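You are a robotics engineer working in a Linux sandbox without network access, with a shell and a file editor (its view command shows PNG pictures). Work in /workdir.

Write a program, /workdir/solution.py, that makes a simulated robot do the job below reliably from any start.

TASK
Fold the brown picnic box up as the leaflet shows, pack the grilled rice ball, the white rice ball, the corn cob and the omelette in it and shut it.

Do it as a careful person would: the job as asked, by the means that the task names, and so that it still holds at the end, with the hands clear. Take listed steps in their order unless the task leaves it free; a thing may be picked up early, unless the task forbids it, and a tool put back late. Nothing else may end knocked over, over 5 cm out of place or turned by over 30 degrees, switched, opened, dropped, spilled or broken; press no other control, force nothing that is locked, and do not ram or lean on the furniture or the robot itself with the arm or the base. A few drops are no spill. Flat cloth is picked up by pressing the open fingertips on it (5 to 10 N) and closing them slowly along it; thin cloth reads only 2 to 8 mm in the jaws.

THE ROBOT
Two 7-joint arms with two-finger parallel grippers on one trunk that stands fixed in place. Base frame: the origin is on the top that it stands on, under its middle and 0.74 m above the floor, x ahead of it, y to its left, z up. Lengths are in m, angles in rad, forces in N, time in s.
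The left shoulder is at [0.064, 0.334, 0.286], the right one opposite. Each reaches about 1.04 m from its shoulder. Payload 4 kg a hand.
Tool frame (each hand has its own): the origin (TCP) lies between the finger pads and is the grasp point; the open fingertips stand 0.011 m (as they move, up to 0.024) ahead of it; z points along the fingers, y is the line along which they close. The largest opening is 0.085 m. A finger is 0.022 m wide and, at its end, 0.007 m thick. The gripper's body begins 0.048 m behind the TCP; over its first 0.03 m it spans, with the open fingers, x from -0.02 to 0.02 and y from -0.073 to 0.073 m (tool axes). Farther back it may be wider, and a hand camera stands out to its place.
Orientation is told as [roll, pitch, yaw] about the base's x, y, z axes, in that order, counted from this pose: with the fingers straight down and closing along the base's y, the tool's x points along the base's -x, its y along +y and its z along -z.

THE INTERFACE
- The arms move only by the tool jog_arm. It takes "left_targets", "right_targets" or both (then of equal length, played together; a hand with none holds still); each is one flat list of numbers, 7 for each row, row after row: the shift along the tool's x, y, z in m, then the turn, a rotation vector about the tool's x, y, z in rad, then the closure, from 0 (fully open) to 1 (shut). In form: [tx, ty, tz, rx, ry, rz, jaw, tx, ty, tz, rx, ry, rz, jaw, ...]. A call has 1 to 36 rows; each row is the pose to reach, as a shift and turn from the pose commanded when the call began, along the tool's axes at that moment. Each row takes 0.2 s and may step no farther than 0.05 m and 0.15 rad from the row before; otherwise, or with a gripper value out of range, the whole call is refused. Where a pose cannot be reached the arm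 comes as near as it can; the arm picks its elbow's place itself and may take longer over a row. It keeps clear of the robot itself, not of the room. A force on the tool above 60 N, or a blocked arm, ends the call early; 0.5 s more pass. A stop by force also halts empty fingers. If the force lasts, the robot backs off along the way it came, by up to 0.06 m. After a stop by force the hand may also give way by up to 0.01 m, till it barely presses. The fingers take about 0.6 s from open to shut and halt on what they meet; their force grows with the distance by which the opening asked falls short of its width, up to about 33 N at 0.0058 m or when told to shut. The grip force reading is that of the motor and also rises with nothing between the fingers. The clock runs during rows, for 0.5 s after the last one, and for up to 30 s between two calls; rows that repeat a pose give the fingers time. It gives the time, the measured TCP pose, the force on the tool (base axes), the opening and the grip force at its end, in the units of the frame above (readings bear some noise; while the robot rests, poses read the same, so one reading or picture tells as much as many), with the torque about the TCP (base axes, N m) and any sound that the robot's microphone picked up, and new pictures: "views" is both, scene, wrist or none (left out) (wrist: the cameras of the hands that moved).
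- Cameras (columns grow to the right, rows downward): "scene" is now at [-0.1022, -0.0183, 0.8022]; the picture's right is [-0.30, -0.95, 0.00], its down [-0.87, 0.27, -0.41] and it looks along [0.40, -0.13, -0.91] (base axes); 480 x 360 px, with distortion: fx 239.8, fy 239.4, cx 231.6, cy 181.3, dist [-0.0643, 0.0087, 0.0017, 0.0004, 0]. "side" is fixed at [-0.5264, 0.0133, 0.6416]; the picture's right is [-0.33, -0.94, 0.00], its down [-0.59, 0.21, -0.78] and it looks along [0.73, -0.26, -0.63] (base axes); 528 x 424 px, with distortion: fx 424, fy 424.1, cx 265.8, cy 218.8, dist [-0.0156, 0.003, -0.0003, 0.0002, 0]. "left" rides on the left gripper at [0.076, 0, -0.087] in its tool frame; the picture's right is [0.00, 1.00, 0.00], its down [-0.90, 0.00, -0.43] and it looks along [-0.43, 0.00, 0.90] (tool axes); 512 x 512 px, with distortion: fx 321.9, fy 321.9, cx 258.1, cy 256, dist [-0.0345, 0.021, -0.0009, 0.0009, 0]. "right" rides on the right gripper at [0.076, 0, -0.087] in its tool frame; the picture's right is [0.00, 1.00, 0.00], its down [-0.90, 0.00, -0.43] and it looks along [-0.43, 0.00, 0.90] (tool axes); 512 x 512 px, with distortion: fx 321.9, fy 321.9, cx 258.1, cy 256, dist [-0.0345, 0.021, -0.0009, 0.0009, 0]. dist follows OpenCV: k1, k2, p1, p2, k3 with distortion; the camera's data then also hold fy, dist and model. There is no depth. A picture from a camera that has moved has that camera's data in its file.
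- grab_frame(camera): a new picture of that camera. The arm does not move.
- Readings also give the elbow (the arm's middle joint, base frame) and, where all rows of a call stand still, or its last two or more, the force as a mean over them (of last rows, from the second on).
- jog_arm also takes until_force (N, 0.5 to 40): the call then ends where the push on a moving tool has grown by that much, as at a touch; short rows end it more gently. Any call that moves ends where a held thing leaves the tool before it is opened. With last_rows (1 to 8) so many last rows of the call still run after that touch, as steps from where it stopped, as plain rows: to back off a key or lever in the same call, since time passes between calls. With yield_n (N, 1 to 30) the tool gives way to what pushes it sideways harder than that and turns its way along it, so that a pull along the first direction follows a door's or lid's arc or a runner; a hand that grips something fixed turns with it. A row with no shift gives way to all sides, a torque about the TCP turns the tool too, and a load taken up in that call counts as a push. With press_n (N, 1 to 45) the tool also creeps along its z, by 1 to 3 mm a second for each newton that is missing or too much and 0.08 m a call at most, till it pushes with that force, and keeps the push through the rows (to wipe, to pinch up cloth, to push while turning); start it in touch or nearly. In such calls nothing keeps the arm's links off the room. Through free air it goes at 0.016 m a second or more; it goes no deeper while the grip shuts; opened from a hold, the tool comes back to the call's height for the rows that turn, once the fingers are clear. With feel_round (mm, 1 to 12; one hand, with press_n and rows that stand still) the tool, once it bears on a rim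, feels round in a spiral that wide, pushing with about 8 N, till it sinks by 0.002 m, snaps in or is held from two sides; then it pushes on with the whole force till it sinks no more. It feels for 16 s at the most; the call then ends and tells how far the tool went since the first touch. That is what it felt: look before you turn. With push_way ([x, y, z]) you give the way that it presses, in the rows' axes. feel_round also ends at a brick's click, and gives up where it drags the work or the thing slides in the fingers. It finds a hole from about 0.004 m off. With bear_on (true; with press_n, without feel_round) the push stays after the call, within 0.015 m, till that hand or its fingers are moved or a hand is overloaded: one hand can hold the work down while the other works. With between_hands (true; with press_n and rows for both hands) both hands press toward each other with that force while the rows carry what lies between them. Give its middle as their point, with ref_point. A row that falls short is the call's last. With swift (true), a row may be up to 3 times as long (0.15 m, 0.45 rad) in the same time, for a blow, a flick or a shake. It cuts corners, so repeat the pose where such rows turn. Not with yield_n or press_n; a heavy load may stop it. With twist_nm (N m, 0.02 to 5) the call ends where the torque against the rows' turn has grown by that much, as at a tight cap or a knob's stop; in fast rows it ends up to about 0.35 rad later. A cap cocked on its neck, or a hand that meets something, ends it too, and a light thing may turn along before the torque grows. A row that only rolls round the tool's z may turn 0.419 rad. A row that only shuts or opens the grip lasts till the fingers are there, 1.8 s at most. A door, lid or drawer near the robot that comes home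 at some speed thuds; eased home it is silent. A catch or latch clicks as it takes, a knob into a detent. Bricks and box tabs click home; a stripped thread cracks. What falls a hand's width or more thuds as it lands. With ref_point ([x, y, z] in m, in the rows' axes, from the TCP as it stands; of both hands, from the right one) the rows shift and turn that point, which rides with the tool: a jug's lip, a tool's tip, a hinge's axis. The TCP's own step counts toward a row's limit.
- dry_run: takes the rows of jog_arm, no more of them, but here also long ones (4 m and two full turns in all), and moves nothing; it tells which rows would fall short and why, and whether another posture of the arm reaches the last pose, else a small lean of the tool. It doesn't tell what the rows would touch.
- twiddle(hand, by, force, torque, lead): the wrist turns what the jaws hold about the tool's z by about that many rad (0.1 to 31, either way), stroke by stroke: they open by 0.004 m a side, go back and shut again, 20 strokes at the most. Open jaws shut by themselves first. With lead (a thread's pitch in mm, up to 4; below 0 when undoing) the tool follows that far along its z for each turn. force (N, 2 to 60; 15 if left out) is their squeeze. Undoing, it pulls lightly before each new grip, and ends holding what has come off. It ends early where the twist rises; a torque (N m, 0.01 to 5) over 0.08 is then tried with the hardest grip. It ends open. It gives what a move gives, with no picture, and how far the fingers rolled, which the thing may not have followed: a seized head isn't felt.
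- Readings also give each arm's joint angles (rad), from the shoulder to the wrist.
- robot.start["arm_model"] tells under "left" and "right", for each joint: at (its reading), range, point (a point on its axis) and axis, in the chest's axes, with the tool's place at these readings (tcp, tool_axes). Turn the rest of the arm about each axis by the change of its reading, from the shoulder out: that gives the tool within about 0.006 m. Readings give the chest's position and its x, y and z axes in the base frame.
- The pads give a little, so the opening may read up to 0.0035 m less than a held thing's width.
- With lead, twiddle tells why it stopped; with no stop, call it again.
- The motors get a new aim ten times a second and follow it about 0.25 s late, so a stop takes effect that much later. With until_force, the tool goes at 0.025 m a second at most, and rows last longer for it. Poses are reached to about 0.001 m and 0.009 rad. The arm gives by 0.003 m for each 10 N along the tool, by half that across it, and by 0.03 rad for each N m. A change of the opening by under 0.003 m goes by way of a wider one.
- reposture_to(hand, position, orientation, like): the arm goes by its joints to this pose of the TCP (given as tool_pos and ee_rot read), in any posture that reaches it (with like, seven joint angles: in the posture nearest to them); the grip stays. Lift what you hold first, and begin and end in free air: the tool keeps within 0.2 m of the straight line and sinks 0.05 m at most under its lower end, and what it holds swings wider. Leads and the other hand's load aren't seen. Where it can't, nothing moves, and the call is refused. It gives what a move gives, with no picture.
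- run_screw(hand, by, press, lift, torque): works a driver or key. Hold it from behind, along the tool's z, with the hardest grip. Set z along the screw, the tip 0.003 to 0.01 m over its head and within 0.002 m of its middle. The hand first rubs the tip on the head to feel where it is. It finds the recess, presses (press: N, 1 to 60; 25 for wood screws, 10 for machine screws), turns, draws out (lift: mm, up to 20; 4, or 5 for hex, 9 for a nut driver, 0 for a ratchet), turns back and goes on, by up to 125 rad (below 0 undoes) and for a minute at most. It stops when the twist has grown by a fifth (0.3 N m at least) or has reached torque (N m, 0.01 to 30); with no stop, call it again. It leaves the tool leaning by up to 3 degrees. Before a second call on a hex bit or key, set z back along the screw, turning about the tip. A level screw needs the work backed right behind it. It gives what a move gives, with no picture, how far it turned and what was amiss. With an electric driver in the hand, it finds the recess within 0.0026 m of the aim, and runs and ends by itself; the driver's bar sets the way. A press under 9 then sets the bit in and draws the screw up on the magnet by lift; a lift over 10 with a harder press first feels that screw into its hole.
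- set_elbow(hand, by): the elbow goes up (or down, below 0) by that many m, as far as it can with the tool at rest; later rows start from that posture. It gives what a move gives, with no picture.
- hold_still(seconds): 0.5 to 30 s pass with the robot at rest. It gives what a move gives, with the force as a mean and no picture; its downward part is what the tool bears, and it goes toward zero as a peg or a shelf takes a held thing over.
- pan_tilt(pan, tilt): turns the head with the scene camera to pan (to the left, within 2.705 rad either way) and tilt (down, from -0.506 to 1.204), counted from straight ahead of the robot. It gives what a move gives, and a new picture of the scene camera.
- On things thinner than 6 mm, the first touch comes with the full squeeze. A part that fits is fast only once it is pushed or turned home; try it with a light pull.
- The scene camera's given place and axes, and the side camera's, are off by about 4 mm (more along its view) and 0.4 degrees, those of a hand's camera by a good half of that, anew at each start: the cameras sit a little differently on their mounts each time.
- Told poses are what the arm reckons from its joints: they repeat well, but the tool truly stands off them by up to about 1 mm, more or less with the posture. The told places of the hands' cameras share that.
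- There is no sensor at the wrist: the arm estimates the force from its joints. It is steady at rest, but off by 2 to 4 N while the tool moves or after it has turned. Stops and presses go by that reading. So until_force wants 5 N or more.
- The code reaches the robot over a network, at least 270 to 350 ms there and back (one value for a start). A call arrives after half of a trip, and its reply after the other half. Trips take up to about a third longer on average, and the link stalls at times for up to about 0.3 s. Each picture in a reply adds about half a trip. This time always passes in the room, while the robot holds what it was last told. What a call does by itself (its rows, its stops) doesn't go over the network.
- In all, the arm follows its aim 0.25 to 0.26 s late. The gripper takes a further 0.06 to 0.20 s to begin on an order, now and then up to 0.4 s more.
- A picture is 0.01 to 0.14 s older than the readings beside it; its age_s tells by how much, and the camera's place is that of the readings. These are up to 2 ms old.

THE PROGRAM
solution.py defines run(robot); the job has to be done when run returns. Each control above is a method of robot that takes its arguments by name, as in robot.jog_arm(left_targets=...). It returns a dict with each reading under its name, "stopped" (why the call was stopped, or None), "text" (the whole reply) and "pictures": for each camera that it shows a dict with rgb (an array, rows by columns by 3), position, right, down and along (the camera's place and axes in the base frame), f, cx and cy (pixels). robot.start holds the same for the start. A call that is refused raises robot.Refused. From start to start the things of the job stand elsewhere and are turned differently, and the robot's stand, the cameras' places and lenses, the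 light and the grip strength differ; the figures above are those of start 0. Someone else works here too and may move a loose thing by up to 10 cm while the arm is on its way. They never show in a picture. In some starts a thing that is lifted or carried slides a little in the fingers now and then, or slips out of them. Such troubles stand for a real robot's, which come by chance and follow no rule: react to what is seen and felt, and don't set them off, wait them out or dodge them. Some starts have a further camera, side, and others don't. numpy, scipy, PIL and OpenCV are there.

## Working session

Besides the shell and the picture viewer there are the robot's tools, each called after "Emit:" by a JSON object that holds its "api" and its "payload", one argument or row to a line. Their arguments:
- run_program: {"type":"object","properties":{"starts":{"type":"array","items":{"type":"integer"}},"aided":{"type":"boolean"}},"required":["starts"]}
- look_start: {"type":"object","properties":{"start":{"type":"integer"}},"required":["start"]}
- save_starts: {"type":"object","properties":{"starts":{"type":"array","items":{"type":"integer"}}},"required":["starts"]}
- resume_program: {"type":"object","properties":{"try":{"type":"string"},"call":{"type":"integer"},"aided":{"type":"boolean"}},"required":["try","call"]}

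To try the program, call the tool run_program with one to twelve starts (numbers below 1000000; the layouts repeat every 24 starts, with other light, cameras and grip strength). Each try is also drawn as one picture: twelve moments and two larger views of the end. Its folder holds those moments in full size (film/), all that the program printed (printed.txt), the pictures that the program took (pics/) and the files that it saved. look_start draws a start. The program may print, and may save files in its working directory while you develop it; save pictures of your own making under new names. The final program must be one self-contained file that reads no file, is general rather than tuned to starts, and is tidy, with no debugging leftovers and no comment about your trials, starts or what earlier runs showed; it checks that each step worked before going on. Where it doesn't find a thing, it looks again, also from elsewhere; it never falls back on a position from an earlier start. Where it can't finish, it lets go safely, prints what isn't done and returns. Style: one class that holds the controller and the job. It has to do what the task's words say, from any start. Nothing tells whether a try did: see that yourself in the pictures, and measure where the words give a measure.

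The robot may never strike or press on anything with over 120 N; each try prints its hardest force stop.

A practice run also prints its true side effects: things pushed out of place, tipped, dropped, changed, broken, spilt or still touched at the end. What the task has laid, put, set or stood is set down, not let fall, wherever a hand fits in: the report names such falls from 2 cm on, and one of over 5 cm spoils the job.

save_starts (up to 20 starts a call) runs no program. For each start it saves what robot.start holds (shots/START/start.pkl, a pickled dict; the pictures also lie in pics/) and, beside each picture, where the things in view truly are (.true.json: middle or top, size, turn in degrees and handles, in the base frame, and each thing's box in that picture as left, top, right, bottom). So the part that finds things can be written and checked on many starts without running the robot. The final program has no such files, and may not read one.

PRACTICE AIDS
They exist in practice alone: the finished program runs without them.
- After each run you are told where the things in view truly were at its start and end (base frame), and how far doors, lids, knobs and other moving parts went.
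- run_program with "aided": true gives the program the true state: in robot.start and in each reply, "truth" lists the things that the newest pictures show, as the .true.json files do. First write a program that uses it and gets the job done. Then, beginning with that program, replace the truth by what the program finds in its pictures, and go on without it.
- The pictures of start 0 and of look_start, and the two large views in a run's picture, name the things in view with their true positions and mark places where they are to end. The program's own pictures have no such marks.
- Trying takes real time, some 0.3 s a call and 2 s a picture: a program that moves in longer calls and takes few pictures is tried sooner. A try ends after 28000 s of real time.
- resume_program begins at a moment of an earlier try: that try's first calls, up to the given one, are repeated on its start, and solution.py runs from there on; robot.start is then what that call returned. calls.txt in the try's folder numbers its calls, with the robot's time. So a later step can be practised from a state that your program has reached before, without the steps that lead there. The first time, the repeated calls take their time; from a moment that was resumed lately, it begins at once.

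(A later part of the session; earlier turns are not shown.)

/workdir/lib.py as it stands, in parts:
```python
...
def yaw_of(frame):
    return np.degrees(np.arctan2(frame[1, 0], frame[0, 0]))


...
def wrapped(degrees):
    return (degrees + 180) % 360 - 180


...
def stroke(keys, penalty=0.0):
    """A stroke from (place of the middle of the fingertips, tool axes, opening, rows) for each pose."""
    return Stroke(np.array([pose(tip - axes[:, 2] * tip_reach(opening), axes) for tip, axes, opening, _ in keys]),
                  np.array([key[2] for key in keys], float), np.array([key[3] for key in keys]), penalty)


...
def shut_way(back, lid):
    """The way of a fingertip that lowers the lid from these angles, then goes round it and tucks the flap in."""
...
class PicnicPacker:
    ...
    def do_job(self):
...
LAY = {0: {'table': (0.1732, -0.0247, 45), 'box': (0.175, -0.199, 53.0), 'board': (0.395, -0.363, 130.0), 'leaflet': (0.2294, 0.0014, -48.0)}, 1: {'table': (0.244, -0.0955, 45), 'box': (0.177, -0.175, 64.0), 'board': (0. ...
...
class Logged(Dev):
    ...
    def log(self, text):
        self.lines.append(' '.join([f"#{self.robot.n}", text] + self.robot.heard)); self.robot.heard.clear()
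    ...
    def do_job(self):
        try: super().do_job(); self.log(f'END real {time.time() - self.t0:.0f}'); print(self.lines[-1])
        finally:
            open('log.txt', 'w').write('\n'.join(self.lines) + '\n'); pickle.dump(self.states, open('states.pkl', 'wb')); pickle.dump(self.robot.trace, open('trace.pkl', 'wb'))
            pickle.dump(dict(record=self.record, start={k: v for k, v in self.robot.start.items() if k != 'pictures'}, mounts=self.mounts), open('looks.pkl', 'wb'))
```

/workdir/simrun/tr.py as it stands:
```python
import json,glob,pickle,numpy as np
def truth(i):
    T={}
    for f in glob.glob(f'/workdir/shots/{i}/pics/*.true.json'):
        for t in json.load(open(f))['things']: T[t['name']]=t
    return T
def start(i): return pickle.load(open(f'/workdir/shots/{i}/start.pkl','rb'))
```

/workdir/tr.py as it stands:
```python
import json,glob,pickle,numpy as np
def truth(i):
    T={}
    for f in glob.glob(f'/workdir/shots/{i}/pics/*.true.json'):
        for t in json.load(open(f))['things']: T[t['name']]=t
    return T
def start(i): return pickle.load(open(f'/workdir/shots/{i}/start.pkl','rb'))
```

```bash
cd /workdir && cat src/c_ctrl.py
```

```text
class PicnicPacker:
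    def __init__(self, robot):
        self.robot = robot
        self.reading = robot.start
        self.arms = {hand: self.upright_arm(robot.start["arm_model"][hand]) for hand in HANDS}
        self.aim = {hand: self.tool(hand) for hand in HANDS}
        self.opening = {hand: min(self.reading[hand + "_gripper_width"], MAX_OPENING) for hand in HANDS}
        cameras = {name: camera_frame(robot.start["pictures"][name]) for name in CAMERAS}
        self.mounts = {hand: np.linalg.inv(self.tool(hand)) @ cameras[hand] for hand in HANDS}
        self.head = cameras["scene"]
        self.eyes, self.spent = [], []
        self.random = np.random.default_rng(0)
        self.table = self.leaflet = self.board = self.box = self.chart = None
        self.angles = {}
        self.foods, self.packed, self.lost = {}, {}, {}
        self.pending = [name for stage in STAGES for name in stage]
        self.holder = self.tried = None
        self.clicks = 0
        self.errors, self.trust = 0 * CAMERA_DOUBT, np.diag(CAMERA_DOUBT.ravel() ** -2)

    # ---------------------------------------------------------------- kinematics

    def upright_arm(self, model):
        """The arm's joint points, axis signs and tool pose with all joints at zero."""
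        frame, points, signs = pose(self.reading["chest position"]), [], []
        for point, axis, angle in zip(model["point"], unit(np.array(model["axis"])), model["at"]):
            points.append(placed(frame, point))
            signs.append(np.sign((frame[:3, :3] @ axis).sum()))
            axes = turn(axis, -np.degrees(angle))
            frame = frame @ pose(point - axes @ point, axes)
        tool = frame @ pose(model["tcp"], np.array(model["tool_axes"]).T)
        return {"points": np.array(points + [tool[:3, 3]]), "signs": np.array(signs),
                "axes": np.round(tool[:3, :3]), "range": np.array(model["range"])}

    def forward(self, hand, joints):
        """Tool poses, joint points and joint axes for a batch of joint angles."""
        arm, count = self.arms[hand], len(joints)
        x, y, z = (np.tile(axis, (count, 1)) for axis in np.eye(3))
        at = np.tile(arm["points"][0], (count, 1))
        cos, sin = np.cos(joints), np.sin(joints) * arm["signs"]
        points, axes = [], []
        for i, link in enumerate(np.diff(arm["points"], axis=0)):
            c, s = cos[:, i, None], sin[:, i, None]
            points.append(at)
            axes.append((y if i % 2 else z) * arm["signs"][i])
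            if i % 2:
                z, x = c * z + s * x, c * x - s * z
            else:
                x, y = c * x + s * y, c * y - s * x
            at = at + link[0] * x + link[1] * y + link[2] * z
        tools = np.tile(np.eye(4), (count, 1, 1))
        tools[:, :3, :3], tools[:, :3, 3] = np.stack([x, y, z], -1) @ arm["axes"], at
        return tools, np.stack(points, 1), np.stack(axes, 1)

    def postures(self, hand, tools):
        """Rough joint angles for the tool poses at several elbow places, and the pose that each is for."""
        arm = self.arms[hand]
        heights = arm["points"][:, 2]
        upper, fore, wrist = np.diff(heights[[1, 3, 5, 7]])
        shoulder = np.append(arm["points"][0, :2], heights[1])
        spans = tools[:, :3, 3] - wrist * tools[:, :3, 2] - shoulder
        lengths = np.linalg.norm(spans, axis=1)
        near = np.flatnonzero((lengths > 0.24) & (lengths < upper + fore - 0.002))
        which, swivel, branch = (grid.ravel() for grid in np.meshgrid(near, [0.05, -.4, .4, -.8, .8], [1, -1]))
        line, length = unit(spans[which]), lengths[which, None]
        up = unit(EZ - line * line[:, 2:])
        along = (upper ** 2 - fore ** 2 + length ** 2) / (2 * length)
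        elbow = line * along + np.sqrt(upper ** 2 - along ** 2) * (
            up * np.cos(swivel)[:, None] + np.cross(line, up) * np.sin(swivel)[:, None])
        joints = np.zeros((len(which), 7))
        if len(which):
            joints[:, 0] = np.arctan2(branch * elbow[:, 1], branch * elbow[:, 0])
            joints[:, 1] = branch * np.arccos(elbow[:, 2] / upper)
            so_far = Rotation.from_euler("ZY", joints[:, :2])
            forearm = so_far.inv().apply(unit(spans[which] - elbow))
            joints[:, 2], joints[:, 3] = np.arctan2(forearm[:, 1], forearm[:, 0]), np.arccos(forearm[:, 2])
            so_far = so_far * Rotation.from_euler("ZY", joints[:, 2:4])
            rest = so_far.inv().as_matrix() @ tools[which, :3, :3] @ arm["axes"].T
            joints[:, 4] = np.arctan2(rest[:, 1, 2], rest[:, 0, 2])
            joints[:, 5] = np.arccos(np.clip(rest[:, 2, 2], -1, 1))
            joints[:, 6] = np.arctan2(rest[:, 2, 1], -rest[:, 2, 0])
        natural = np.abs(joints[:, 2]) < 1.9
        return (joints * arm["signs"])[natural], which[natural]

    def tracked(self, hand, joints, tools):
        """Where the joints end when the tool is jogged to the poses, and whether it gets there freely."""
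        for share in (0.5, 1, 1, 1):
            now, points, axes = self.forward(hand, joints)
            twist = np.cross(now[:, :3, :3], tools[:, :3, :3], axis=1).sum(2) / 2
            miss = np.concatenate([tools[:, :3, 3] - now[:, :3, 3], twist], 1)
            columns = np.concatenate([np.cross(axes, now[:, None, :3, 3] - points), axes], 2)
            square = np.swapaxes(columns, 1, 2) @ columns + 1e-5 * np.eye(6)
            joints = joints + share * (columns @ np.linalg.solve(square, miss[..., None]))[..., 0]
        return joints, (np.linalg.norm(miss, axis=1) < 0.004) & (self.joint_room(hand, joints) > 0)

    def joint_room(self, hand, joints):
        low, high = self.arms[hand]["range"].T
        return np.minimum(joints - low - [.06, .06, .06, .25, .06, .06, .06], high - 0.04 - joints).min(-1)

    # ---------------------------------------------------------------- obstacles

    def spheres(self, hand, joints, openings):
        tools, points, _ = self.forward(hand, joints)
        return np.concatenate([hand_spheres(tools, openings), link_spheres(points)], 1)

    def present_spheres(self, hand):
        return self.spheres(hand, self.joints(hand)[None], self.opening[hand])[0]

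    def column(self, hand):
        """Spheres that cover the fixed foot of an arm, up to its shoulder."""
        x, y, _ = self.arms[hand]["points"][0]
        return np.array([[x, y, z, r] for z, r in ((.02, .052), (.06, .052), (.1, .05), (.14, .05), (.18, .052),
                                                   (.23, .06), (.285, .068))])

    def columns(self):
        return np.concatenate([self.column(hand) for hand in HANDS] + [POST[:1]])

    def loose_things(self, with_board=True):
        """Blocks for the leaflet, and for the board and the foods that are not yet packed."""
        blocks = []
        if self.leaflet is not None:
            sheet = self.leaflet @ pose(axes=turn(EX, LEAFLET_SLOPE))
            blocks += [block(sheet, (-.212, 0, -.01), (.212, .3, .002)),
                       block(self.leaflet, (-.212, .09, 0), (.212, .2, .17)),
                       block(self.leaflet, (-.212, 0, 0), (.212, .2, .001))]
        if with_board and self.board is not None:
            blocks += [(self.board, BOARD), *map(food_block, self.foods.values())]
        return blocks

    def other_foods(self, name, box):
        """Blocks for all known foods but this one, with the box in the given place."""
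        return ([food_block(food) for other, food in self.foods.items() if other != name]
                + [food_block(food, box) for other, food in self.packed.items() if other != name])

    def surroundings(self, with_board=True):
        """Blocks for the table top, the camera post, the furniture round the table and what stands on it."""
        blocks = [block(np.eye(4), (-2, -2, -1), (2, 2, 0))] + post_blocks()
        if self.table is not None:
            blocks += [block(self.table, (-2, -2, -1), (2, -.85, 2)), block(self.table, (.35, -2, -1), (2, 2, .37)),
                       block(self.table, (.41, -2, 0), (2, 2, .7)), block(self.table, (-.02, -.9, -1), (.35, -.66, .4))]
        return blocks + self.loose_things(with_board)

    def chart_table(self):
        """Chart the room that there is at each spot of the table: to the edge, and for flat, raised and tall card."""
        cells = np.stack(np.meshgrid(CHART, CHART, 0, 0, indexing="ij"), -1)[:, :, 0]
        edge = (TABLE_HALF - np.abs(cells[:, :, 0, :2])).min(-1)
        cells[..., :3] = placed(self.table, cells[..., :3])
        flat = block_gap(cells, self.loose_things())
        cells[..., 2] = 0.04
        raised = np.minimum(flat, sphere_gap(cells, self.columns()))
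        cells[..., 2] = 0.08
        self.chart = np.array([edge, flat, raised, np.minimum(raised, block_gap(cells, post_blocks()))], np.float32)

    def box_room(self, spots, yaw, points):
        """Room round these points of the card with the box at each of the spots (x, y), turned by the yaw.

        Points below the card are those that the table has to bear.
        """
        layer = np.digitize(points[:, 2], [-CARD, 2 * CARD, WALL + 2 * CARD])
        origins = ((spots - self.table[:2, 3]) @ self.table[:2, :2]).astype(np.float32)
        offsets = (points @ turn(EZ, yaw - yaw_of(self.table)).T).astype(np.float32)
        row, column = (np.clip((origins[..., k, None] + offsets[:, k] - CHART[0]) / (CHART[1] - CHART[0]) + 0.5,
                               0, len(CHART) - 1).astype(int) for k in (0, 1))
        return self.chart[layer, row, column].min(-1)

    def hand_gap(self, spheres, blocks):
        """Room round the hand; its pads may touch the table, which is the first block."""
        above = (spheres[..., PADS:, 2] - spheres[..., PADS:, 3]).min(-1, initial=1) + 0.015
        return np.minimum(np.minimum(block_gap(spheres, blocks[1:]), sphere_gap(spheres, self.columns())), above)

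    def link_gap(self, hand, links, blocks):
        return np.minimum(block_gap(links, blocks), sphere_gap(links, self.column(OTHER[hand])))

    # ---------------------------------------------------------------- planning

    def within_reach(self, hand, tools):
        """Which of the tool poses the hand can take, judged roughly."""
        joints, which = self.postures(hand, tools)
        if len(which):
            spheres, blocks = self.spheres(hand, joints, MAX_OPENING / 2), self.surroundings(False)
            which = which[np.min([self.joint_room(hand, joints), self.hand_gap(spheres[:, :-LINKS], blocks),
                                  self.link_gap(hand, spheres[:, -LINKS:], blocks)], axis=0) > 0]
        return np.isin(np.arange(len(tools)), which)

    def moves(self, strokes, frame, hands=HANDS, with_board=True):
        """All ways to play one of these strokes (of equal length, given in the frame), best first.

        Moves like those spent since the last step was done count as worse.
        """
        if not strokes:
            return []
        blocks = self.surroundings(with_board)
        tools = frame @ np.array([stroke.poses for stroke in strokes])
        covers = hand_spheres(tools, np.array([stroke.openings for stroke in strokes]))
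        room = self.hand_gap(covers, blocks).min(1)
        clear = np.flatnonzero(room > MARGIN)
        found = []
        for hand in hands:
            joints, which = self.postures(hand, tools[clear, 0])
            which = clear[which]
            gap, chain, links = room[which], np.zeros((len(which), 0, 7)), np.zeros((len(which), 0, LINKS, 4))
            for k in range(tools.shape[1]):
                if not len(which):
                    break
                joints, good = self.tracked(hand, joints, tools[which, k])
                now = link_spheres(self.forward(hand, joints)[1])
                gap = np.minimum(gap, self.link_gap(hand, now, blocks))
                good &= gap > MARGIN
                chain, links = np.append(chain, joints[:, None], 1)[good], np.append(links, now[:, None], 1)[good]
                joints, which, gap = joints[good], which[good], gap[good]
            if len(which):
                costs = (crowding(gap) + 2 * np.maximum(0.2 - self.joint_room(hand, chain).min(1), 0)
                         + 0.15 * joint_span(chain[:, 0], self.joints(hand))
                         + 0.7 * sum(joint_span(chain[:, 0], move.joints[0]) < 0.1
                                     for move in self.spent if move.hand == hand))
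                whole = np.concatenate([covers[which], links], 2)
                found += [Move(hand, strokes[i]._replace(poses=tools[i]), chain[n], whole[n],
                               costs[n] + strokes[i].penalty) for n, i in enumerate(which)]
        return sorted(found, key=lambda move: move.cost)

    @staticmethod
    def pair(works, holds, along=0 * EZ, keys=slice(None), margin=ARM_MARGIN):
        """The best plan from one hand's working moves and the other's holding moves, or None.

        The hands should be in line along the given direction. The hold lasts for these keys of the working move.
        """
        best = None
        holds = holds[:40] + holds[40::len(holds) // 200 + 1]
        resting = np.array([move.spheres[-1] for move in holds])
        spots = np.array([move.stroke.poses[-1][:3, 3] for move in holds])
        for work in works[:10] + works[10::len(works) // 25 + 1]:
            bound = best.cost if best else np.inf
            askew = np.abs((spots - work.stroke.poses[1][:3, 3]) @ along)
            costs = work.cost + np.array([move.cost for move in holds]) + (askew / 0.04) ** 2
            alive = np.flatnonzero((costs < bound) & (askew < 0.045))
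            gaps, meanwhile = np.full(len(alive), 1.0), work.spheres[keys]
            for k in sorted(range(len(meanwhile)), key=lambda k: (k % 4, -k)):
                gaps = np.minimum(gaps, sphere_gap(resting[alive], meanwhile[k]))
                keep = (gaps > margin) & (costs[alive] + crowding(gaps) < bound)
                alive, gaps = alive[keep], gaps[keep]
            totals = costs[alive] + crowding(gaps)
            for n in np.argsort(totals):
                if sphere_gap(holds[alive[n]].spheres, meanwhile[[0, -1]]).min() > margin:
                    best = Plan(totals[n], work, holds[alive[n]])
                    break
        return best

    def relay(self, works, holds, reliefs):
        """The best plan in which the other hand first holds and later relieves the working one, or None."""
        late = reliefs and self.pair(works, reliefs, keys=slice(9, None), margin=ARM_MARGIN / 2)
        early = late and self.pair([late.work._replace(cost=late.cost - 0.3)], holds, keys=slice(7))
        return early._replace(relief=late.hold) if early else None

    def route(self, hand, first, last, other):
        """Joint waypoints from first to last past all obstacles and the other arm's spheres, or None."""
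        blocks = self.surroundings()
        if self.box is not None:
            blocks += panel_blocks(self.box, self.angles)
        low, high = self.arms[hand]["range"].T

        def gaps(joints):
            spheres = self.spheres(hand, joints, self.opening[hand])
            fist, links = spheres[:, :-LINKS], spheres[:, -LINKS:]
            folded = np.linalg.norm(fist[:, :, None, :3] - links[:, None, :4, :3], axis=-1) - fist[:, :, None, 3]
            return np.min([self.hand_gap(fist, blocks), self.link_gap(hand, links, blocks),
                           sphere_gap(spheres, other), folded.min((1, 2)) - 0.055,
                           fist[..., 2].min(1) - 0.04], axis=0)

        ends = gaps(np.array([first, last])) - 0.004

        def free(a, b):
            line = np.linspace(a, b, int(joint_span(a, b) / 0.015) + 2)
            need = np.minimum(ends[0] + 0.05 * joint_span(line, first), ends[1] + 0.05 * joint_span(line, last))
            return bool(np.all(gaps(line) > np.minimum(need, 0.03)))

        if ends[1] < 0:
            return None
        if free(first, last):
            return [first, last]
        trees = [[[first]], [[last]]]
        for attempt in range(1200):
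            grown, facing = trees[attempt % 2], trees[1 - attempt % 2]
            target = first + self.random.random() * (last - first)
            target = np.clip(target + self.random.normal(size=7) * min(0.25 + attempt / 300, 1.5), low + .1, high - .1)
            chain = min(grown, key=lambda chain: joint_span(chain[-1], target))
            target = chain[-1] + (target - chain[-1]) * min(1, 0.25 / joint_span(chain[-1], target))
            if not free(chain[-1], target):
                continue
            grown.append(chain + [target])
            meeting = min(facing, key=lambda chain: joint_span(chain[-1], target))
            if free(target, meeting[-1]):
                way = (grown[-1] + meeting[::-1])[::-1 if attempt % 2 else 1]
                for _ in range(2):
                    way = [q for a, b in zip(way, way[1:]) for q in np.linspace(a, b, 3, endpoint=False)] + way[-1:]
                    short, i = way[:1], 0
                    while i < len(way) - 1:
                        i = next((k for k in range(len(way) - 1, i + 1, -1) if free(way[i], way[k])), i + 1)
                        short.append(way[i])
                    way = short[::-1]
                return way
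        return None

    # ---------------------------------------------------------------- moving

    def tool(self, hand):
        axes = Rotation.from_euler("xyz", self.reading[hand + "_ee_rot"]).as_matrix() @ FINGERS_DOWN
        return pose(self.reading[hand + "_tool_pos"], axes)

    def joints(self, hand):
        return np.array(self.reading[hand + "_joint angles"])

    def force(self, hand):
        return np.array(self.reading[hand + "_ft_force"])

    def jog(self, hand, poses, openings=None, rows=1, partner=None, **options):
        """Take the tool through the poses in straight lines, and the other through the partner poses.

        Returns why it stopped early, if it did.
        """
        openings = np.broadcast_to(self.opening[hand] if openings is None else openings, len(poses))
        ways = {hand: poses} if partner is None else {hand: poses, OTHER[hand]: partner}
        steps, before, width = [], self.aim, self.opening[hand]
        for k, (opening, least) in enumerate(zip(openings, np.broadcast_to(rows, len(poses)))):
            legs = {side: shift_and_turn(before[side], way[k]) for side, way in ways.items()}
            count = max(least, *(int(max(np.linalg.norm(leg[:3]) / 0.025, np.linalg.norm(leg[3:]) / 0.12)) + 1
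                                 for leg in legs.values()))
            for share in np.arange(1, count + 1) / count:
                goals = {side: before[side] @ pose(leg[:3] * share, Rotation.from_rotvec(leg[3:] * share).as_matrix())
                         for side, leg in legs.items()}
                steps.append((goals, width + share * (opening - width)))
            before, width = steps[-1]
        for first in range(0, len(steps), 36):
            targets = {side + "_targets": [] for side in ways}
            for goals, self.opening[hand] in steps[first:first + 36]:
                for side, goal in goals.items():
                    targets[side + "_targets"] += [*shift_and_turn(self.aim[side], goal).tolist(),
                                                   float(np.clip(1 - self.opening[side] / MAX_OPENING, 0, 1))]
            self.reading = self.robot.jog_arm(**targets, **options)
            self.aim.update(goals)
            self.clicks += str(self.reading.get("heard")).count("click")
            if self.reading["stopped"] or "out of reach" in self.reading["text"]:
                self.aim.update({side: self.tool(side) for side in (HANDS if self.reading["stopped"] else ways)})
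                return self.reading["stopped"] or "out of reach"
        return None

    def set_opening(self, hand, opening):
        if abs(opening - self.opening[hand]) > 1e-4:
            self.opening[hand] = opening
            self.jog(hand, [self.aim[hand]])

    def follow(self, hand, way):
        """Drive the joints through the waypoints in short legs, and tell whether they kept to them."""
        for a, b in zip(way, way[1:]):
            for joints in np.linspace(a, b, int(joint_span(a, b) / 0.4) + 2)[1:]:
                goal = self.forward(hand, joints[None])[0][0]
                tilt = Rotation.from_matrix(goal[:3, :3] @ FINGERS_DOWN).as_euler("xyz")
                try:
                    self.reading = self.robot.reposture_to(hand=hand, position=goal[:3, 3].tolist(),
                                                           orientation=tilt.tolist(), like=joints.tolist())
                except self.robot.Refused:
                    return False
                self.aim[hand] = goal
                if self.reading["stopped"]:
                    self.aim = {side: self.tool(side) for side in HANDS}
                    raise Trouble(f"the {hand} arm did not arrive ({self.reading['stopped']})")
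                if np.abs(self.joints(hand) - joints).max() > 0.2:
                    return False
        return True

    def rest_posture(self, hand, *others):
        """Joint angles that hold the hand high up, out of the view and clear of the other arm and these spheres."""
        others = np.concatenate([spheres.reshape(-1, 4) for spheres in (self.present_spheres(OTHER[hand]), *others)])
        blocks = self.surroundings()
        sign = self.arms[hand]["signs"][0]
        choices = np.array([[sign * swing, lean, 0, 1.5, 0, 1.4, self.joints(hand)[6]]
                            for swing in np.linspace(-2.6, 2.6, 27) for lean in (-0.3, -0.1, 0.1)])
        spheres = self.spheres(hand, choices, MAX_OPENING)
        room = np.minimum(block_gap(spheres, blocks), sphere_gap(spheres, others))
        outward = sign * choices[:, 0] * np.sign(self.arms[hand]["points"][0, 1])
        return choices[np.argmax(30 * np.minimum(room, 0.07) - np.abs(outward - 0.7))]

    def travel(self, goals, attempts=4):
        """Bring each hand to its joint angles, setting one arm aside first where they block each other."""
        orders = [[(hand, goals[hand]) for hand in order] for order in itertools.permutations(goals)]
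        orders += [[(OTHER[legs[0][0]], self.rest_posture(OTHER[legs[0][0]]))] + legs for legs in orders
                   if not self.holder]
        for legs in orders:
            at, ways = {hand: self.joints(hand) for hand in HANDS}, []
            for hand, goal in legs:
                other = self.spheres(OTHER[hand], at[OTHER[hand]][None], self.opening[OTHER[hand]])
                way = self.route(hand, at[hand], goal, other)
                if way is None:
                    break
                ways.append((hand, way))
                at[hand] = goal
            else:
                astray = next((hand for hand, way in ways if not self.follow(hand, way)), None)
                if astray is None:
                    return None
                if attempts == 1:
                    raise NoWay("an arm will not take the planned posture")
                if attempts == 2:
                    self.travel({astray: self.rest_posture(astray)}, 1)
                return self.travel(goals, attempts - 1)
        raise NoWay("there is no clear way for the arms")

    def reach(self, *moves):
        """Bring the hands to the starts of their moves; a hand without one keeps out of the way."""
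        self.spent += moves
        goals = {move.hand: move.joints[0] for move in moves}
        idle = OTHER[moves[0].hand]
        if idle not in goals and (sphere_gap(self.present_spheres(idle), moves[0].spheres) < 0.05
                                  or self.tool(idle)[2, 3] < 0.33):
            goals = {idle: self.rest_posture(idle, moves[0].spheres), **goals}
        for move in moves:
            self.set_opening(move.hand, min(move.stroke.openings[0], self.opening[move.hand]))
        self.travel(goals)
        for move in moves:
            self.set_opening(move.hand, move.stroke.openings[0])

    def ease_to(self, hand, goal):
        """Move the hand gently to a pose on the way to which it should touch nothing."""
        stopped = self.jog(hand, [goal], rows=3, until_force=TOUCH_FORCE)
        if stopped:
            raise Trouble(f"the {hand} hand met something ({stopped})")

    def back_out(self, hand):
        """Draw a hand that stands close to an obstacle away from it by the shortest straight way."""
        ways = [self.table[:3, :3] @ turn(EZ, bearing)[0] for bearing in range(0, 360, 45)] + [EZ]
        goals = np.array([pose(way * length) for length in np.arange(0, .3, .01) for way in ways]) @ self.tool(hand)
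        nearest = np.argmax(self.hand_gap(hand_spheres(goals, self.opening[hand]), self.surroundings()) > 0.025)
        if nearest:
            self.ease_to(hand, goals[nearest])

    def press_down(self, hand, force, unloaded=0):
        """Make the fingertips press straight down on what they touch with about this force."""
        tools, points, axes = self.forward(hand, self.joints(hand)[None])
        levers = np.cross(axes[0], tools[0, :3, 3] - points[0])
        give = TOOL_GIVE * np.eye(3) + JOINT_GIVE * levers.T @ levers
        limit = MAX_LEAD
        for _ in range(4):
            excess = self.force(hand) - unloaded - force * EZ
            lead = self.aim[hand][:3, 3] - self.tool(hand)[:3, 3]
            wanted = lead + 0.9 * give @ excess
            step = unit(wanted) * min(np.linalg.norm(wanted), limit) - lead
            if np.linalg.norm(excess) < 3.5 or np.linalg.norm(step) < 0.001:
                return
            stopped = self.jog(hand, [pose(step) @ self.aim[hand]] * 2, rows=2)
            if stopped and "blocked" not in stopped:
                raise Trouble(f"the {hand} hand could not press down")
            limit *= 0.75 if stopped else 1

    def touch_down(self, hand, contact, force):
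        """Bring the fingertips gently to a pose of contact and press there with this force."""
        self.ease_to(hand, pose(EZ * 0.004) @ contact)
        unloaded = self.force(hand)
        self.jog(hand, [contact], rows=2)
        lever = WRIST_LEVER * np.linalg.norm(contact[:2, 2])
        self.press_down(hand, min(force, WRIST_TORQUE / (lever + 1e-3)), unloaded)

    def play(self, move, first=1, last=None, shift=np.eye(4)):
        """Play a stretch of a move's stroke, shifted by as much as its object has since moved."""
        poses, openings, rows, _ = move.stroke
        stopped = self.jog(move.hand, shift @ poses[first:last], openings[first:last], rows[first:last])
        if stopped:
            raise Trouble(f"the {move.hand} hand was stopped ({stopped})")
```

```bash
cd /workdir && export OMP_NUM_THREADS=1 OPENBLAS_NUM_THREADS=1 && cat > ef.py <<'E'


class Forced(Logged):
    """misses the flap on purpose at the first lid attempt in some layouts, to exercise the retry"""
    which = None; forced = False
    def survey(self):
        super().survey()
        if self.which is None:
            self.which = int(np.argmin([np.linalg.norm(np.array(L['box'][:2]) - self.box[:2, 3]) + abs(wrapped(L['box'][2] - yaw_of(self.box))) / 300 for L in (LAY[i] for i in range(24))])); self.log(f'layout {self.which}')
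    def shut_lid(self, plan, shift):
        if self.which in (4, 17, 19, 21, 23) and not self.forced:
            self.forced = True; self.log('FORCED MISS')
            plan.work.stroke.poses[13:16] = plan.work.stroke.poses[11]
        super().shut_lid(plan, shift)
def run(robot):
    global MAX_SETBACKS
    MAX_SETBACKS = 4
    Forced(robot).do_job()
E
./mk ef.py && python3 -c "
import solution as s
print(len(s.LAY), s.LAY[4]['box'])
for k,w in enumerate(s.shut_way(35,0)): print(k,s.np.round(w,3))
" && rm -rf src_068 && cp -r src src_068
mkdir -p bg && cp lib.py sim.py tr.py bg/ && (cd /workdir && nohup python3 sim.py 'range(24)' 3 > v/sim_068.txt 2>&1 &)
```

```text
24 (0.281, -0.35, 35.0)
0 [0.201 0.173 3.   ]
1 [0.201 0.111 3.   ]
2 [0.164 0.114 4.   ]
3 [0.085 0.179 4.   ]
4 [0.023 0.191 4.   ]
5 [-0.033  0.18   4.   ]
6 [-0.072  0.159  4.   ]
7 [-0.097  0.141  4.   ]
8 [-0.117  0.121  4.   ]
9 [-0.133  0.1    4.   ]
10 [-0.14   0.125  3.   ]
11 [-0.205  0.125  3.   ]
12 [-0.205  0.075  4.   ]
13 [-0.175  0.075  5.   ]
14 [-0.177  0.058  5.   ]
15 [-0.195  0.061  3.   ]
16 [-0.2    0.125  3.   ]
```

Emit:
{"api": "run_program", "payload": {
  "starts": [120,121,124,126,127,129,134,135,137,139,141,143],
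  "aided": true
}}

```text
start 120: the program ran to its end; ended at 1621 s after 566 calls; force stops 0; side effects: none; picture: runs/068_start120/film.png
truly, at the start (base frame, m): brown picnic box middle [0.175, -0.199, 0.002], turned 53.0 degrees; grilled rice ball middle [0.486, -0.29, 0.025], turned 160.0 degrees; brown picnic box inside top [0.174, -0.198, 0.003], turned 53.0 degrees; white rice ball middle [0.359, -0.392, 0.025], turned 122.0 degrees; corn cob middle [0.425, -0.338, 0.026], turned 130.0 degrees; omelette middle [0.3, -0.441, 0.023], turned 136.0 degrees; leaflet middle [0.3, 0.065, 0.133], turned -48.0 degrees; brown picnic box right front ear middle [0.333, -0.177, 0.002], turned to -0.0 degrees (shut 90.0, open 0.0); brown picnic box right side middle [0.243, -0.109, 0.002], turned to 0.0 degrees (shut 90.0, open 0.0); brown picnic box right back ear middle [0.153, -0.043, 0.002], turned to 0.0 degrees (shut 90.0, open 0.0); brown picnic box front wall middle [0.266, -0.266, 0.002], turned to -0.0 degrees (shut 90.0, open 0.0); brown picnic box wall top middle [0.289, -0.284, 0.002], turned to -0.0 degrees (shut 90.0, open 0.0); brown picnic box inner wall middle [0.311, -0.301, 0.002], turned to -0.0 degrees (shut 90.0, open 0.0); lid middle [0.778, -0.509, 0.341], turned -155.0 degrees; brown picnic box back wall middle [0.085, -0.132, 0.002], turned to -0.0 degrees (shut 90.0, open 0.0); purple wipes tub middle [0.778, -0.509, 0.286], turned -155.0 degrees
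truly, at the end (base frame, m): brown picnic box middle [-0.277, 0.144, 0.002], turned 89.0 degrees; grilled rice ball middle [-0.248, 0.103, 0.016], turned 149.0 degrees; white rice ball middle [-0.327, 0.105, 0.016], turned 149.0 degrees; corn cob middle [-0.323, 0.181, 0.017], turned 88.0 degrees; omelette middle [-0.249, 0.183, 0.014], turned 149.0 degrees
truly, parts that move: brown picnic box right front ear turns from 90 (shut) to 0 (open) degrees: -0 at the start, -78.9 to 90.5 on the way, 89.6 at the end; brown picnic box right side turns from 90 (shut) to 0 (open) degrees: 0 at the start, 0 to 161.3 on the way, 89.6 at the end; brown picnic box right back ear turns from 90 (shut) to 0 (open) degrees: 0 at the start, -78.9 to 93.7 on the way, 89.4 at the end; brown picnic box front wall turns from 90 (shut) to 0 (open) degrees: -0 at the start, -0.1 to 90.5 on the way, 89.4 at the end; brown picnic box wall top turns from 90 (shut) to 0 (open) degrees: -0 at the start, -0.7 to 97.8 on the way, 90 at the end; brown picnic box inner wall turns from 90 (shut) to 0 (open) degrees: -0 at the start, -0 to 106 on the way, 89.2 at the end; brown picnic box back wall turns from 90 (shut) to 0 (open) degrees: -0 at the start, -0.6 to 90.5 on the way, 87.5 at the end; brown picnic box left back ear turns from 90 (shut) to 0 (open) degrees: 0 at the start, -78.8 to 97 on the way, 89.5 at the end
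#566 END real 3949

start 121: the program ran to its end; ended at 1268 s after 479 calls; force stops 0; side effects: none; picture: runs/068_start121/film.png
truly, at the start (base frame, m): brown picnic box middle [0.177, -0.175, 0.002], turned 64.0 degrees; grilled rice ball middle [0.447, -0.552, 0.025], turned -1.0 degrees; brown picnic box inside top [0.175, -0.175, 0.003], turned 64.0 degrees; white rice ball middle [0.532, -0.414, 0.025], turned -39.0 degrees; corn cob middle [0.488, -0.487, 0.026], turned -31.0 degrees; omelette middle [0.571, -0.348, 0.023], turned -25.0 degrees; leaflet middle [0.348, 0.077, 0.133], turned -43.0 degrees; brown picnic box right front ear middle [0.327, -0.123, 0.002], turned to -0.0 degrees (shut 90.0, open 0.0); brown picnic box inner wall middle [0.33, -0.249, 0.002], turned to -0.0 degrees (shut 90.0, open 0.0); brown picnic box wall top middle [0.304, -0.236, 0.002], turned to -0.0 degrees (shut 90.0, open 0.0); brown picnic box front wall middle [0.278, -0.224, 0.002], turned to -0.0 degrees (shut 90.0, open 0.0); brown picnic box right side middle [0.225, -0.074, 0.002], turned to 0.0 degrees (shut 90.0, open 0.0); pale serving board middle [0.508, -0.454, 0.006], turned -31.0 degrees; brown picnic box left front ear middle [0.23, -0.325, 0.002], turned to -0.0 degrees (shut 90.0, open 0.0); brown picnic box right back ear middle [0.124, -0.026, 0.002], turned to 0.0 degrees (shut 90.0, open 0.0); lid middle [0.849, -0.58, 0.341], turned -155.0 degrees
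truly, at the end (base frame, m): brown picnic box middle [0.334, -0.246, 0.002], turned 70.0 degrees; grilled rice ball middle [0.354, -0.293, 0.016], turned 70.0 degrees; brown picnic box inside top [0.332, -0.246, 0.003], turned 70.0 degrees; white rice ball middle [0.378, -0.222, 0.016], turned -20.0 degrees; corn cob middle [0.279, -0.266, 0.017], turned -19.0 degrees; omelette middle [0.309, -0.196, 0.014], turned -51.0 degrees
truly, parts that move: brown picnic box right front ear turns from 90 (shut) to 0 (open) degrees: -0 at the start, -78.8 to 92.9 on the way, 89.6 at the end; brown picnic box inner wall turns from 90 (shut) to 0 (open) degrees: -0 at the start, -0 to 106.1 on the way, 87.9 at the end; brown picnic box wall top turns from 90 (shut) to 0 (open) degrees: -0 at the start, -0.8 to 98.4 on the way, 91.3 at the end; brown picnic box front wall turns from 90 (shut) to 0 (open) degrees: -0 at the start, -0.2 to 90.5 on the way, 89.5 at the end; brown picnic box right side turns from 90 (shut) to 0 (open) degrees: 0 at the start, 0 to 161.1 on the way, 90.6 at the end; brown picnic box left front ear turns from 90 (shut) to 0 (open) degrees: -0 at the start, -78.9 to 91 on the way, 89.6 at the end; brown picnic box right back ear turns from 90 (shut) to 0 (open) degrees: 0 at the start, -78.9 to 96.9 on the way, 89.5 at the end; brown picnic box back wall turns from 90 (shut) to 0 (open) degrees: -0 at the start, -0.5 to 90.5 on the way, 87.5 at the end
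#479 END real 2348

start 124: the program ran to its end; ended at 1491 s after 544 calls; force stops 0; side effects: none; picture: runs/068_start124/film.png
truly, at the start (base frame, m): brown picnic box middle [0.281, -0.35, 0.002], turned 35.0 degrees; grilled rice ball middle [0.601, -0.513, 0.025], turned 152.0 degrees; brown picnic box inside top [0.28, -0.349, 0.003], turned 35.0 degrees; white rice ball middle [0.462, -0.597, 0.025], turned 114.0 degrees; corn cob middle [0.534, -0.552, 0.026], turned 122.0 degrees; omelette middle [0.397, -0.639, 0.023], turned 128.0 degrees; pale serving board middle [0.501, -0.573, 0.006], turned 122.0 degrees; brown picnic box inner wall middle [0.378, -0.489, 0.002], turned to -0.0 degrees (shut 90.0, open 0.0); brown picnic box wall top middle [0.362, -0.466, 0.002], turned to -0.0 degrees (shut 90.0, open 0.0); leaflet middle [0.502, -0.132, 0.133], turned -42.0 degrees; brown picnic box front wall middle [0.345, -0.442, 0.002], turned to -0.0 degrees (shut 90.0, open 0.0); brown picnic box right front ear middle [0.437, -0.379, 0.002], turned to -0.0 degrees (shut 90.0, open 0.0); brown picnic box left front ear middle [0.253, -0.507, 0.002], turned to -0.0 degrees (shut 90.0, open 0.0); brown picnic box right side middle [0.373, -0.286, 0.002], turned to 0.0 degrees (shut 90.0, open 0.0); brown picnic box left side middle [0.189, -0.414, 0.002], turned to 0.0 degrees (shut 90.0, open 0.0); brown picnic box right back ear middle [0.309, -0.195, 0.002], turned to 0.0 degrees (shut 90.0, open 0.0)
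truly, at the end (base frame, m): brown picnic box middle [0.51, -0.235, 0.002], turned 147.0 degrees; grilled rice ball middle [0.551, -0.234, 0.016], turned 116.0 degrees; brown picnic box inside top [0.509, -0.237, 0.003], turned 147.0 degrees; white rice ball middle [0.51, -0.288, 0.016], turned 109.0 degrees; corn cob middle [0.495, -0.188, 0.017], turned 147.0 degrees; omelette middle [0.459, -0.251, 0.014], turned 169.0 degrees; brown picnic box lid flap middle [0.479, -0.281, 0.207], turned to 50.9 degrees (shut 90.0, open 0.0)
truly, parts that move: brown picnic box inner wall turns from 90 (shut) to 0 (open) degrees: -0 at the start, -0 to 102.2 on the way, 86.9 at the end; brown picnic box wall top turns from 90 (shut) to 0 (open) degrees: -0 at the start, -0.8 to 98.5 on the way, 92.3 at the end; brown picnic box front wall turns from 90 (shut) to 0 (open) degrees: -0 at the start, -0.1 to 90.5 on the way, 90.4 at the end; brown picnic box right front ear turns from 90 (shut) to 0 (open) degrees: -0 at the start, -78.9 to 102.4 on the way, 89.6 at the end; brown picnic box left front ear turns from 90 (shut) to 0 (open) degrees: -0 at the start, -74.1 to 92.5 on the way, 89.6 at the end; brown picnic box right side turns from 90 (shut) to 0 (open) degrees: 0 at the start, 0 to 161.3 on the way, 91.5 at the end; brown picnic box left side turns from 90 (shut) to 0 (open) degrees: 0 at the start, 0 to 160.4 on the way, 91.5 at the end; brown picnic box right back ear turns from 90 (shut) to 0 (open) degrees: 0 at the start, -78.9 to 113.5 on the way, 89.5 at the end
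Trying again: the lid has not stayed folded.
Trying again: the leaflet has been moved.
#544 END real 2813

start 126: the program ran to its end; ended at 1327 s after 506 calls; force stops 0; side effects: none; picture: runs/068_start126/film.png
truly, at the start (base frame, m): brown picnic box middle [0.162, 0.138, 0.002], turned -177.0 degrees; grilled rice ball middle [-0.004, 0.585, 0.025], turned -81.0 degrees; brown picnic box inside top [0.162, 0.136, 0.003], turned -177.0 degrees; white rice ball middle [0.146, 0.525, 0.025], turned -119.0 degrees; corn cob middle [0.067, 0.556, 0.026], turned -111.0 degrees; omelette middle [0.218, 0.498, 0.023], turned -105.0 degrees; brown picnic box left back ear middle [0.279, 0.032, 0.002], turned to 0.0 degrees (shut 90.0, open 0.0); brown picnic box left side middle [0.274, 0.143, 0.002], turned to 0.0 degrees (shut 90.0, open 0.0); brown picnic box left lid wing middle [0.275, -0.079, 0.002], turned to 0.0 degrees (shut 90.0, open 0.0); brown picnic box left front ear middle [0.269, 0.256, 0.002], turned to -0.0 degrees (shut 90.0, open 0.0); brown picnic box back wall middle [0.168, 0.026, 0.002], turned to -0.0 degrees (shut 90.0, open 0.0); brown picnic box inner wall middle [0.154, 0.307, 0.002], turned to -0.0 degrees (shut 90.0, open 0.0); brown picnic box lid middle [0.173, -0.081, 0.002], turned to 0.0 degrees (shut 90.0, open 0.0); pale serving board middle [0.103, 0.542, 0.006], turned -111.0 degrees; brown picnic box wall top middle [0.155, 0.279, 0.002], turned to -0.0 degrees (shut 90.0, open 0.0)
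truly, at the end (base frame, m): brown picnic box middle [0.233, 0.166, 0.002], turned -174.0 degrees; grilled rice ball middle [0.193, 0.199, 0.016], turned -175.0 degrees; brown picnic box inside top [0.233, 0.165, 0.003], turned -174.0 degrees; white rice ball middle [0.263, 0.199, 0.016], turned 153.0 degrees; corn cob middle [0.198, 0.116, 0.017], turned -115.0 degrees; omelette middle [0.273, 0.127, 0.014], turned -144.0 degrees
truly, parts that move: brown picnic box left back ear turns from 90 (shut) to 0 (open) degrees: 0 at the start, -78.8 to 95.6 on the way, 89.5 at the end; brown picnic box left side turns from 90 (shut) to 0 (open) degrees: 0 at the start, 0 to 161.1 on the way, 89.9 at the end; brown picnic box left lid wing turns from 90 (shut) to 0 (open) degrees: 0 at the start, 0 to 172 on the way, 101 at the end; brown picnic box left front ear turns from 90 (shut) to 0 (open) degrees: -0 at the start, -78.9 to 91.6 on the way, 89.6 at the end; brown picnic box back wall turns from 90 (shut) to 0 (open) degrees: -0 at the start, -0.6 to 90.5 on the way, 87.5 at the end; brown picnic box inner wall turns from 90 (shut) to 0 (open) degrees: -0 at the start, -0 to 108.9 on the way, 87.7 at the end; brown picnic box lid turns from 90 (shut) to 0 (open) degrees: 0 at the start, -0.7 to 92 on the way, 92 at the end; brown picnic box wall top turns from 90 (shut) to 0 (open) degrees: -0 at the start, -0.9 to 98.1 on the way, 91.5 at the end
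#506 END real 2700

start 127: the program ran to its end; ended at 2336 s after 806 calls; force stops 0; side effects: none; picture: runs/068_start127/film.png
truly, at the start (base frame, m): brown picnic box middle [0.021, 0.165, 0.002], turned -2.0 degrees; grilled rice ball middle [0.3, -0.321, 0.025], turned 39.0 degrees; brown picnic box inside top [0.021, 0.166, 0.003], turned -2.0 degrees; white rice ball middle [0.277, -0.16, 0.025], turned 1.0 degrees; corn cob middle [0.29, -0.245, 0.026], turned 9.0 degrees; omelette middle [0.264, -0.085, 0.023], turned 15.0 degrees; purple wipes tub middle [0.34, -0.56, 0.286], turned 160.0 degrees; lid middle [0.34, -0.56, 0.341], turned 160.0 degrees; pale serving board middle [0.284, -0.206, 0.006], turned 9.0 degrees; leaflet middle [0.392, 0.284, 0.133], turned -85.0 degrees
truly, at the end (base frame, m): brown picnic box middle [0.06, 0.544, 0.002], turned 60.0 degrees; grilled rice ball middle [0.038, 0.595, 0.016], turned -118.0 degrees; brown picnic box inside top [0.058, 0.545, 0.003], turned 60.0 degrees; white rice ball middle [0.009, 0.534, 0.016], turned -61.0 degrees; corn cob middle [0.07, 0.492, 0.017], turned -29.0 degrees; omelette middle [0.106, 0.558, 0.014], turned 90.0 degrees; lid middle [0.34, -0.56, 0.341], turned 160.0 degrees; purple wipes tub middle [0.34, -0.56, 0.286], turned 160.0 degrees
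truly, parts that move: brown picnic box right front ear turns from 90 (shut) to 0 (open) degrees: -0 at the start, -70.7 to 90 on the way, 89.6 at the end; brown picnic box inner wall turns from 90 (shut) to 0 (open) degrees: -0 at the start, -0 to 100.6 on the way, 95.3 at the end; brown picnic box wall top turns from 90 (shut) to 0 (open) degrees: -0 at the start, -0.6 to 98.1 on the way, 83.8 at the end; brown picnic box front wall turns from 90 (shut) to 0 (open) degrees: -0 at the start, -0.1 to 90.5 on the way, 89.5 at the end; brown picnic box right side turns from 90 (shut) to 0 (open) degrees: 0 at the start, 0 to 158.5 on the way, 89.7 at the end; brown picnic box left front ear turns from 90 (shut) to 0 (open) degrees: -0 at the start, -78.9 to 90 on the way, 89.6 at the end; brown picnic box right back ear turns from 90 (shut) to 0 (open) degrees: 0 at the start, -70.7 to 90 on the way, 89.4 at the end; brown picnic box left side turns from 90 (shut) to 0 (open) degrees: -0 at the start, -0 to 161.3 on the way, 90 at the end
Trying again: the inner wall is caught across the fingers.
Trying again: the left hand met something (stopped in row 3 (left hand): the force on the tool changed by as much as was asked; the commanded pose now lies on the row's line, as far along as the tool got).
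#806 END real 4586

start 129: the program ran to its end; ended at 793 s after 243 calls; force stops 0; side effects: none; picture: runs/068_start129/film.png
truly, at the start (base frame, m): brown picnic box middle [0.1, -0.126, 0.002], turned 145.0 degrees; grilled rice ball middle [0.317, 0.017, 0.025], turned 76.0 degrees; brown picnic box inside top [0.099, -0.128, 0.003], turned 145.0 degrees; white rice ball middle [0.202, 0.132, 0.025], turned 38.0 degrees; corn cob middle [0.263, 0.072, 0.026], turned 46.0 degrees; omelette middle [0.146, 0.184, 0.023], turned 52.0 degrees; purple wipes tub middle [0.368, 0.495, 0.286], turned -65.0 degrees; lid middle [0.368, 0.495, 0.341], turned -65.0 degrees; brown picnic box left front ear middle [0.257, -0.098, 0.002], turned to -0.0 degrees (shut 90.0, open 0.0); pale serving board middle [0.235, 0.099, 0.006], turned 46.0 degrees; brown picnic box left side middle [0.193, -0.19, 0.002], turned to 0.0 degrees (shut 90.0, open 0.0); brown picnic box inner wall middle [0.197, 0.013, 0.002], turned to -0.0 degrees (shut 90.0, open 0.0); brown picnic box wall top middle [0.181, -0.01, 0.002], turned to -0.0 degrees (shut 90.0, open 0.0); brown picnic box front wall middle [0.165, -0.034, 0.002], turned to -0.0 degrees (shut 90.0, open 0.0); brown picnic box left back ear middle [0.129, -0.282, 0.002], turned to 0.0 degrees (shut 90.0, open 0.0)
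truly, at the end (base frame, m): brown picnic box middle [-0.279, -0.343, 0.002], turned 88.0 degrees; grilled rice ball middle [0.317, 0.017, 0.025], turned 76.0 degrees; brown picnic box inside top [-0.28, -0.343, 0.003], turned 88.0 degrees; white rice ball middle [0.202, 0.132, 0.025], turned 38.0 degrees; corn cob middle [0.263, 0.072, 0.026], turned 46.0 degrees; omelette middle [0.146, 0.184, 0.023], turned 52.0 degrees; brown picnic box right back ear middle [-0.36, -0.282, 0.027], turned to 89.2 degrees (shut 90.0, open 0.0); brown picnic box right side middle [-0.276, -0.257, 0.027], turned to 89.8 degrees (shut 90.0, open 0.0); brown picnic box left back ear middle [-0.364, -0.397, 0.026], turned to 89.7 degrees (shut 90.0, open 0.0); brown picnic box back wall middle [-0.391, -0.339, 0.002], turned to 0.0 degrees (shut 90.0, open 0.0); brown picnic box lid middle [-0.498, -0.335, 0.002], turned to -0.0 degrees (shut 90.0, open 0.0); brown picnic box right lid wing middle [-0.498, -0.233, 0.002], turned to 0.3 degrees (shut 90.0, open 0.0); brown picnic box left side middle [-0.282, -0.429, 0.027], turned to 91.7 degrees (shut 90.0, open 0.0); brown picnic box right front ear middle [-0.193, -0.289, 0.027], turned to 89.5 degrees (shut 90.0, open 0.0); brown picnic box left front ear middle [-0.197, -0.403, 0.026], turned to 89.5 degrees (shut 90.0, open 0.0); brown picnic box left lid wing middle [-0.505, -0.437, 0.002], turned to 0.3 degrees (shut 90.0, open 0.0)
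truly, parts that move: brown picnic box left front ear turns from 90 (shut) to 0 (open) degrees: -0 at the start, -78.1 to 89.9 on the way, 89.5 at the end; brown picnic box left side turns from 90 (shut) to 0 (open) degrees: 0 at the start, 0 to 160.8 on the way, 91.7 at the end; brown picnic box inner wall turns from 90 (shut) to 0 (open) degrees: -0 at the start, -0 to 0.7 on the way, 0.3 at the end; brown picnic box wall top turns from 90 (shut) to 0 (open) degrees: -0 at the start, -0.5 to 0.1 on the way, 0.1 at the end; brown picnic box front wall turns from 90 (shut) to 0 (open) degrees: -0 at the start, -0.1 to 0.4 on the way, -0 at the end; brown picnic box left back ear turns from 90 (shut) to 0 (open) degrees: 0 at the start, -78 to 94.2 on the way, 89.7 at the end; brown picnic box right front ear turns from 90 (shut) to 0 (open) degrees: -0 at the start, -78.9 to 92.3 on the way, 89.5 at the end; brown picnic box right side turns from 90 (shut) to 0 (open) degrees: 0 at the start, 0 to 161.2 on the way, 89.8 at the end
Trying again: there is no clear way for the arms.
Trying again: there is no clear way for the arms.
Trying again: there is no clear way for the arms.
Trying again: there is no clear way for the arms.
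Stopped: there is no clear way for the arms. Not done: inner, front, right wing, left wing, flap, back, grilled rice ball, white rice ball, corn cob, omelette, lid.
#243 END real 1797

start 134: the program ran to its end; ended at 1976 s after 674 calls; force stops 0; side effects: none; picture: runs/068_start134/film.png
truly, at the start (base frame, m): brown picnic box middle [0.028, -0.163, 0.002], turned -8.0 degrees; grilled rice ball middle [0.371, -0.582, 0.025], turned 74.0 degrees; brown picnic box inside top [0.028, -0.161, 0.003], turned -8.0 degrees; white rice ball middle [0.261, -0.463, 0.025], turned 36.0 degrees; corn cob middle [0.319, -0.525, 0.026], turned 44.0 degrees; omelette middle [0.207, -0.408, 0.023], turned 50.0 degrees; pale serving board middle [0.292, -0.497, 0.006], turned 44.0 degrees; leaflet middle [0.408, -0.105, 0.133], turned -94.0 degrees; purple wipes tub middle [0.34, -0.86, 0.286], turned 160.0 degrees; lid middle [0.34, -0.86, 0.341], turned 160.0 degrees; brown picnic box right front ear middle [0.123, -0.29, 0.002], turned to -0.0 degrees (shut 90.0, open 0.0)
truly, at the end (base frame, m): brown picnic box middle [0.107, 0.14, 0.002], turned 73.0 degrees; grilled rice ball middle [0.046, 0.117, 0.016], turned 133.0 degrees; brown picnic box inside top [0.106, 0.141, 0.003], turned 73.0 degrees; white rice ball middle [0.148, 0.17, 0.016], turned 13.0 degrees; corn cob middle [0.128, 0.092, 0.017], turned 74.0 degrees; omelette middle [0.079, 0.188, 0.014], turned -47.0 degrees; lid middle [0.34, -0.86, 0.341], turned 160.0 degrees; purple wipes tub middle [0.34, -0.86, 0.286], turned 160.0 degrees; wooden tissue box middle [0.755, 0.561, 0.409], turned 95.0 degrees
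truly, parts that move: brown picnic box right front ear turns from 90 (shut) to 0 (open) degrees: -0 at the start, -76.6 to 95.8 on the way, 89.6 at the end; brown picnic box right back ear turns from 90 (shut) to 0 (open) degrees: 0 at the start, -72.3 to 90 on the way, 89.5 at the end; brown picnic box right lid wing turns from 90 (shut) to 0 (open) degrees: 0 at the start, 0 to 172 on the way, 99.2 at the end; brown picnic box right side turns from 90 (shut) to 0 (open) degrees: 0 at the start, 0 to 160.3 on the way, 90 at the end; brown picnic box back wall turns from 90 (shut) to 0 (open) degrees: -0 at the start, -0.7 to 90.5 on the way, 87.5 at the end; brown picnic box lid turns from 90 (shut) to 0 (open) degrees: 0 at the start, -1.1 to 91.9 on the way, 91.7 at the end; brown picnic box front wall turns from 90 (shut) to 0 (open) degrees: -0 at the start, -0.2 to 90.5 on the way, 89.4 at the end; brown picnic box wall top turns from 90 (shut) to 0 (open) degrees: -0 at the start, -0 to 98.2 on the way, 90.4 at the end
Trying again: the left hand met something (stopped in row 3 (left hand): the force on the tool changed by as much as was asked; the commanded pose now lies on the row's line, as far along as the tool got).
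#674 END real 3930

start 135: the program ran to its end; ended at 1331 s after 498 calls; force stops 0; side effects: none; picture: runs/068_start135/film.png
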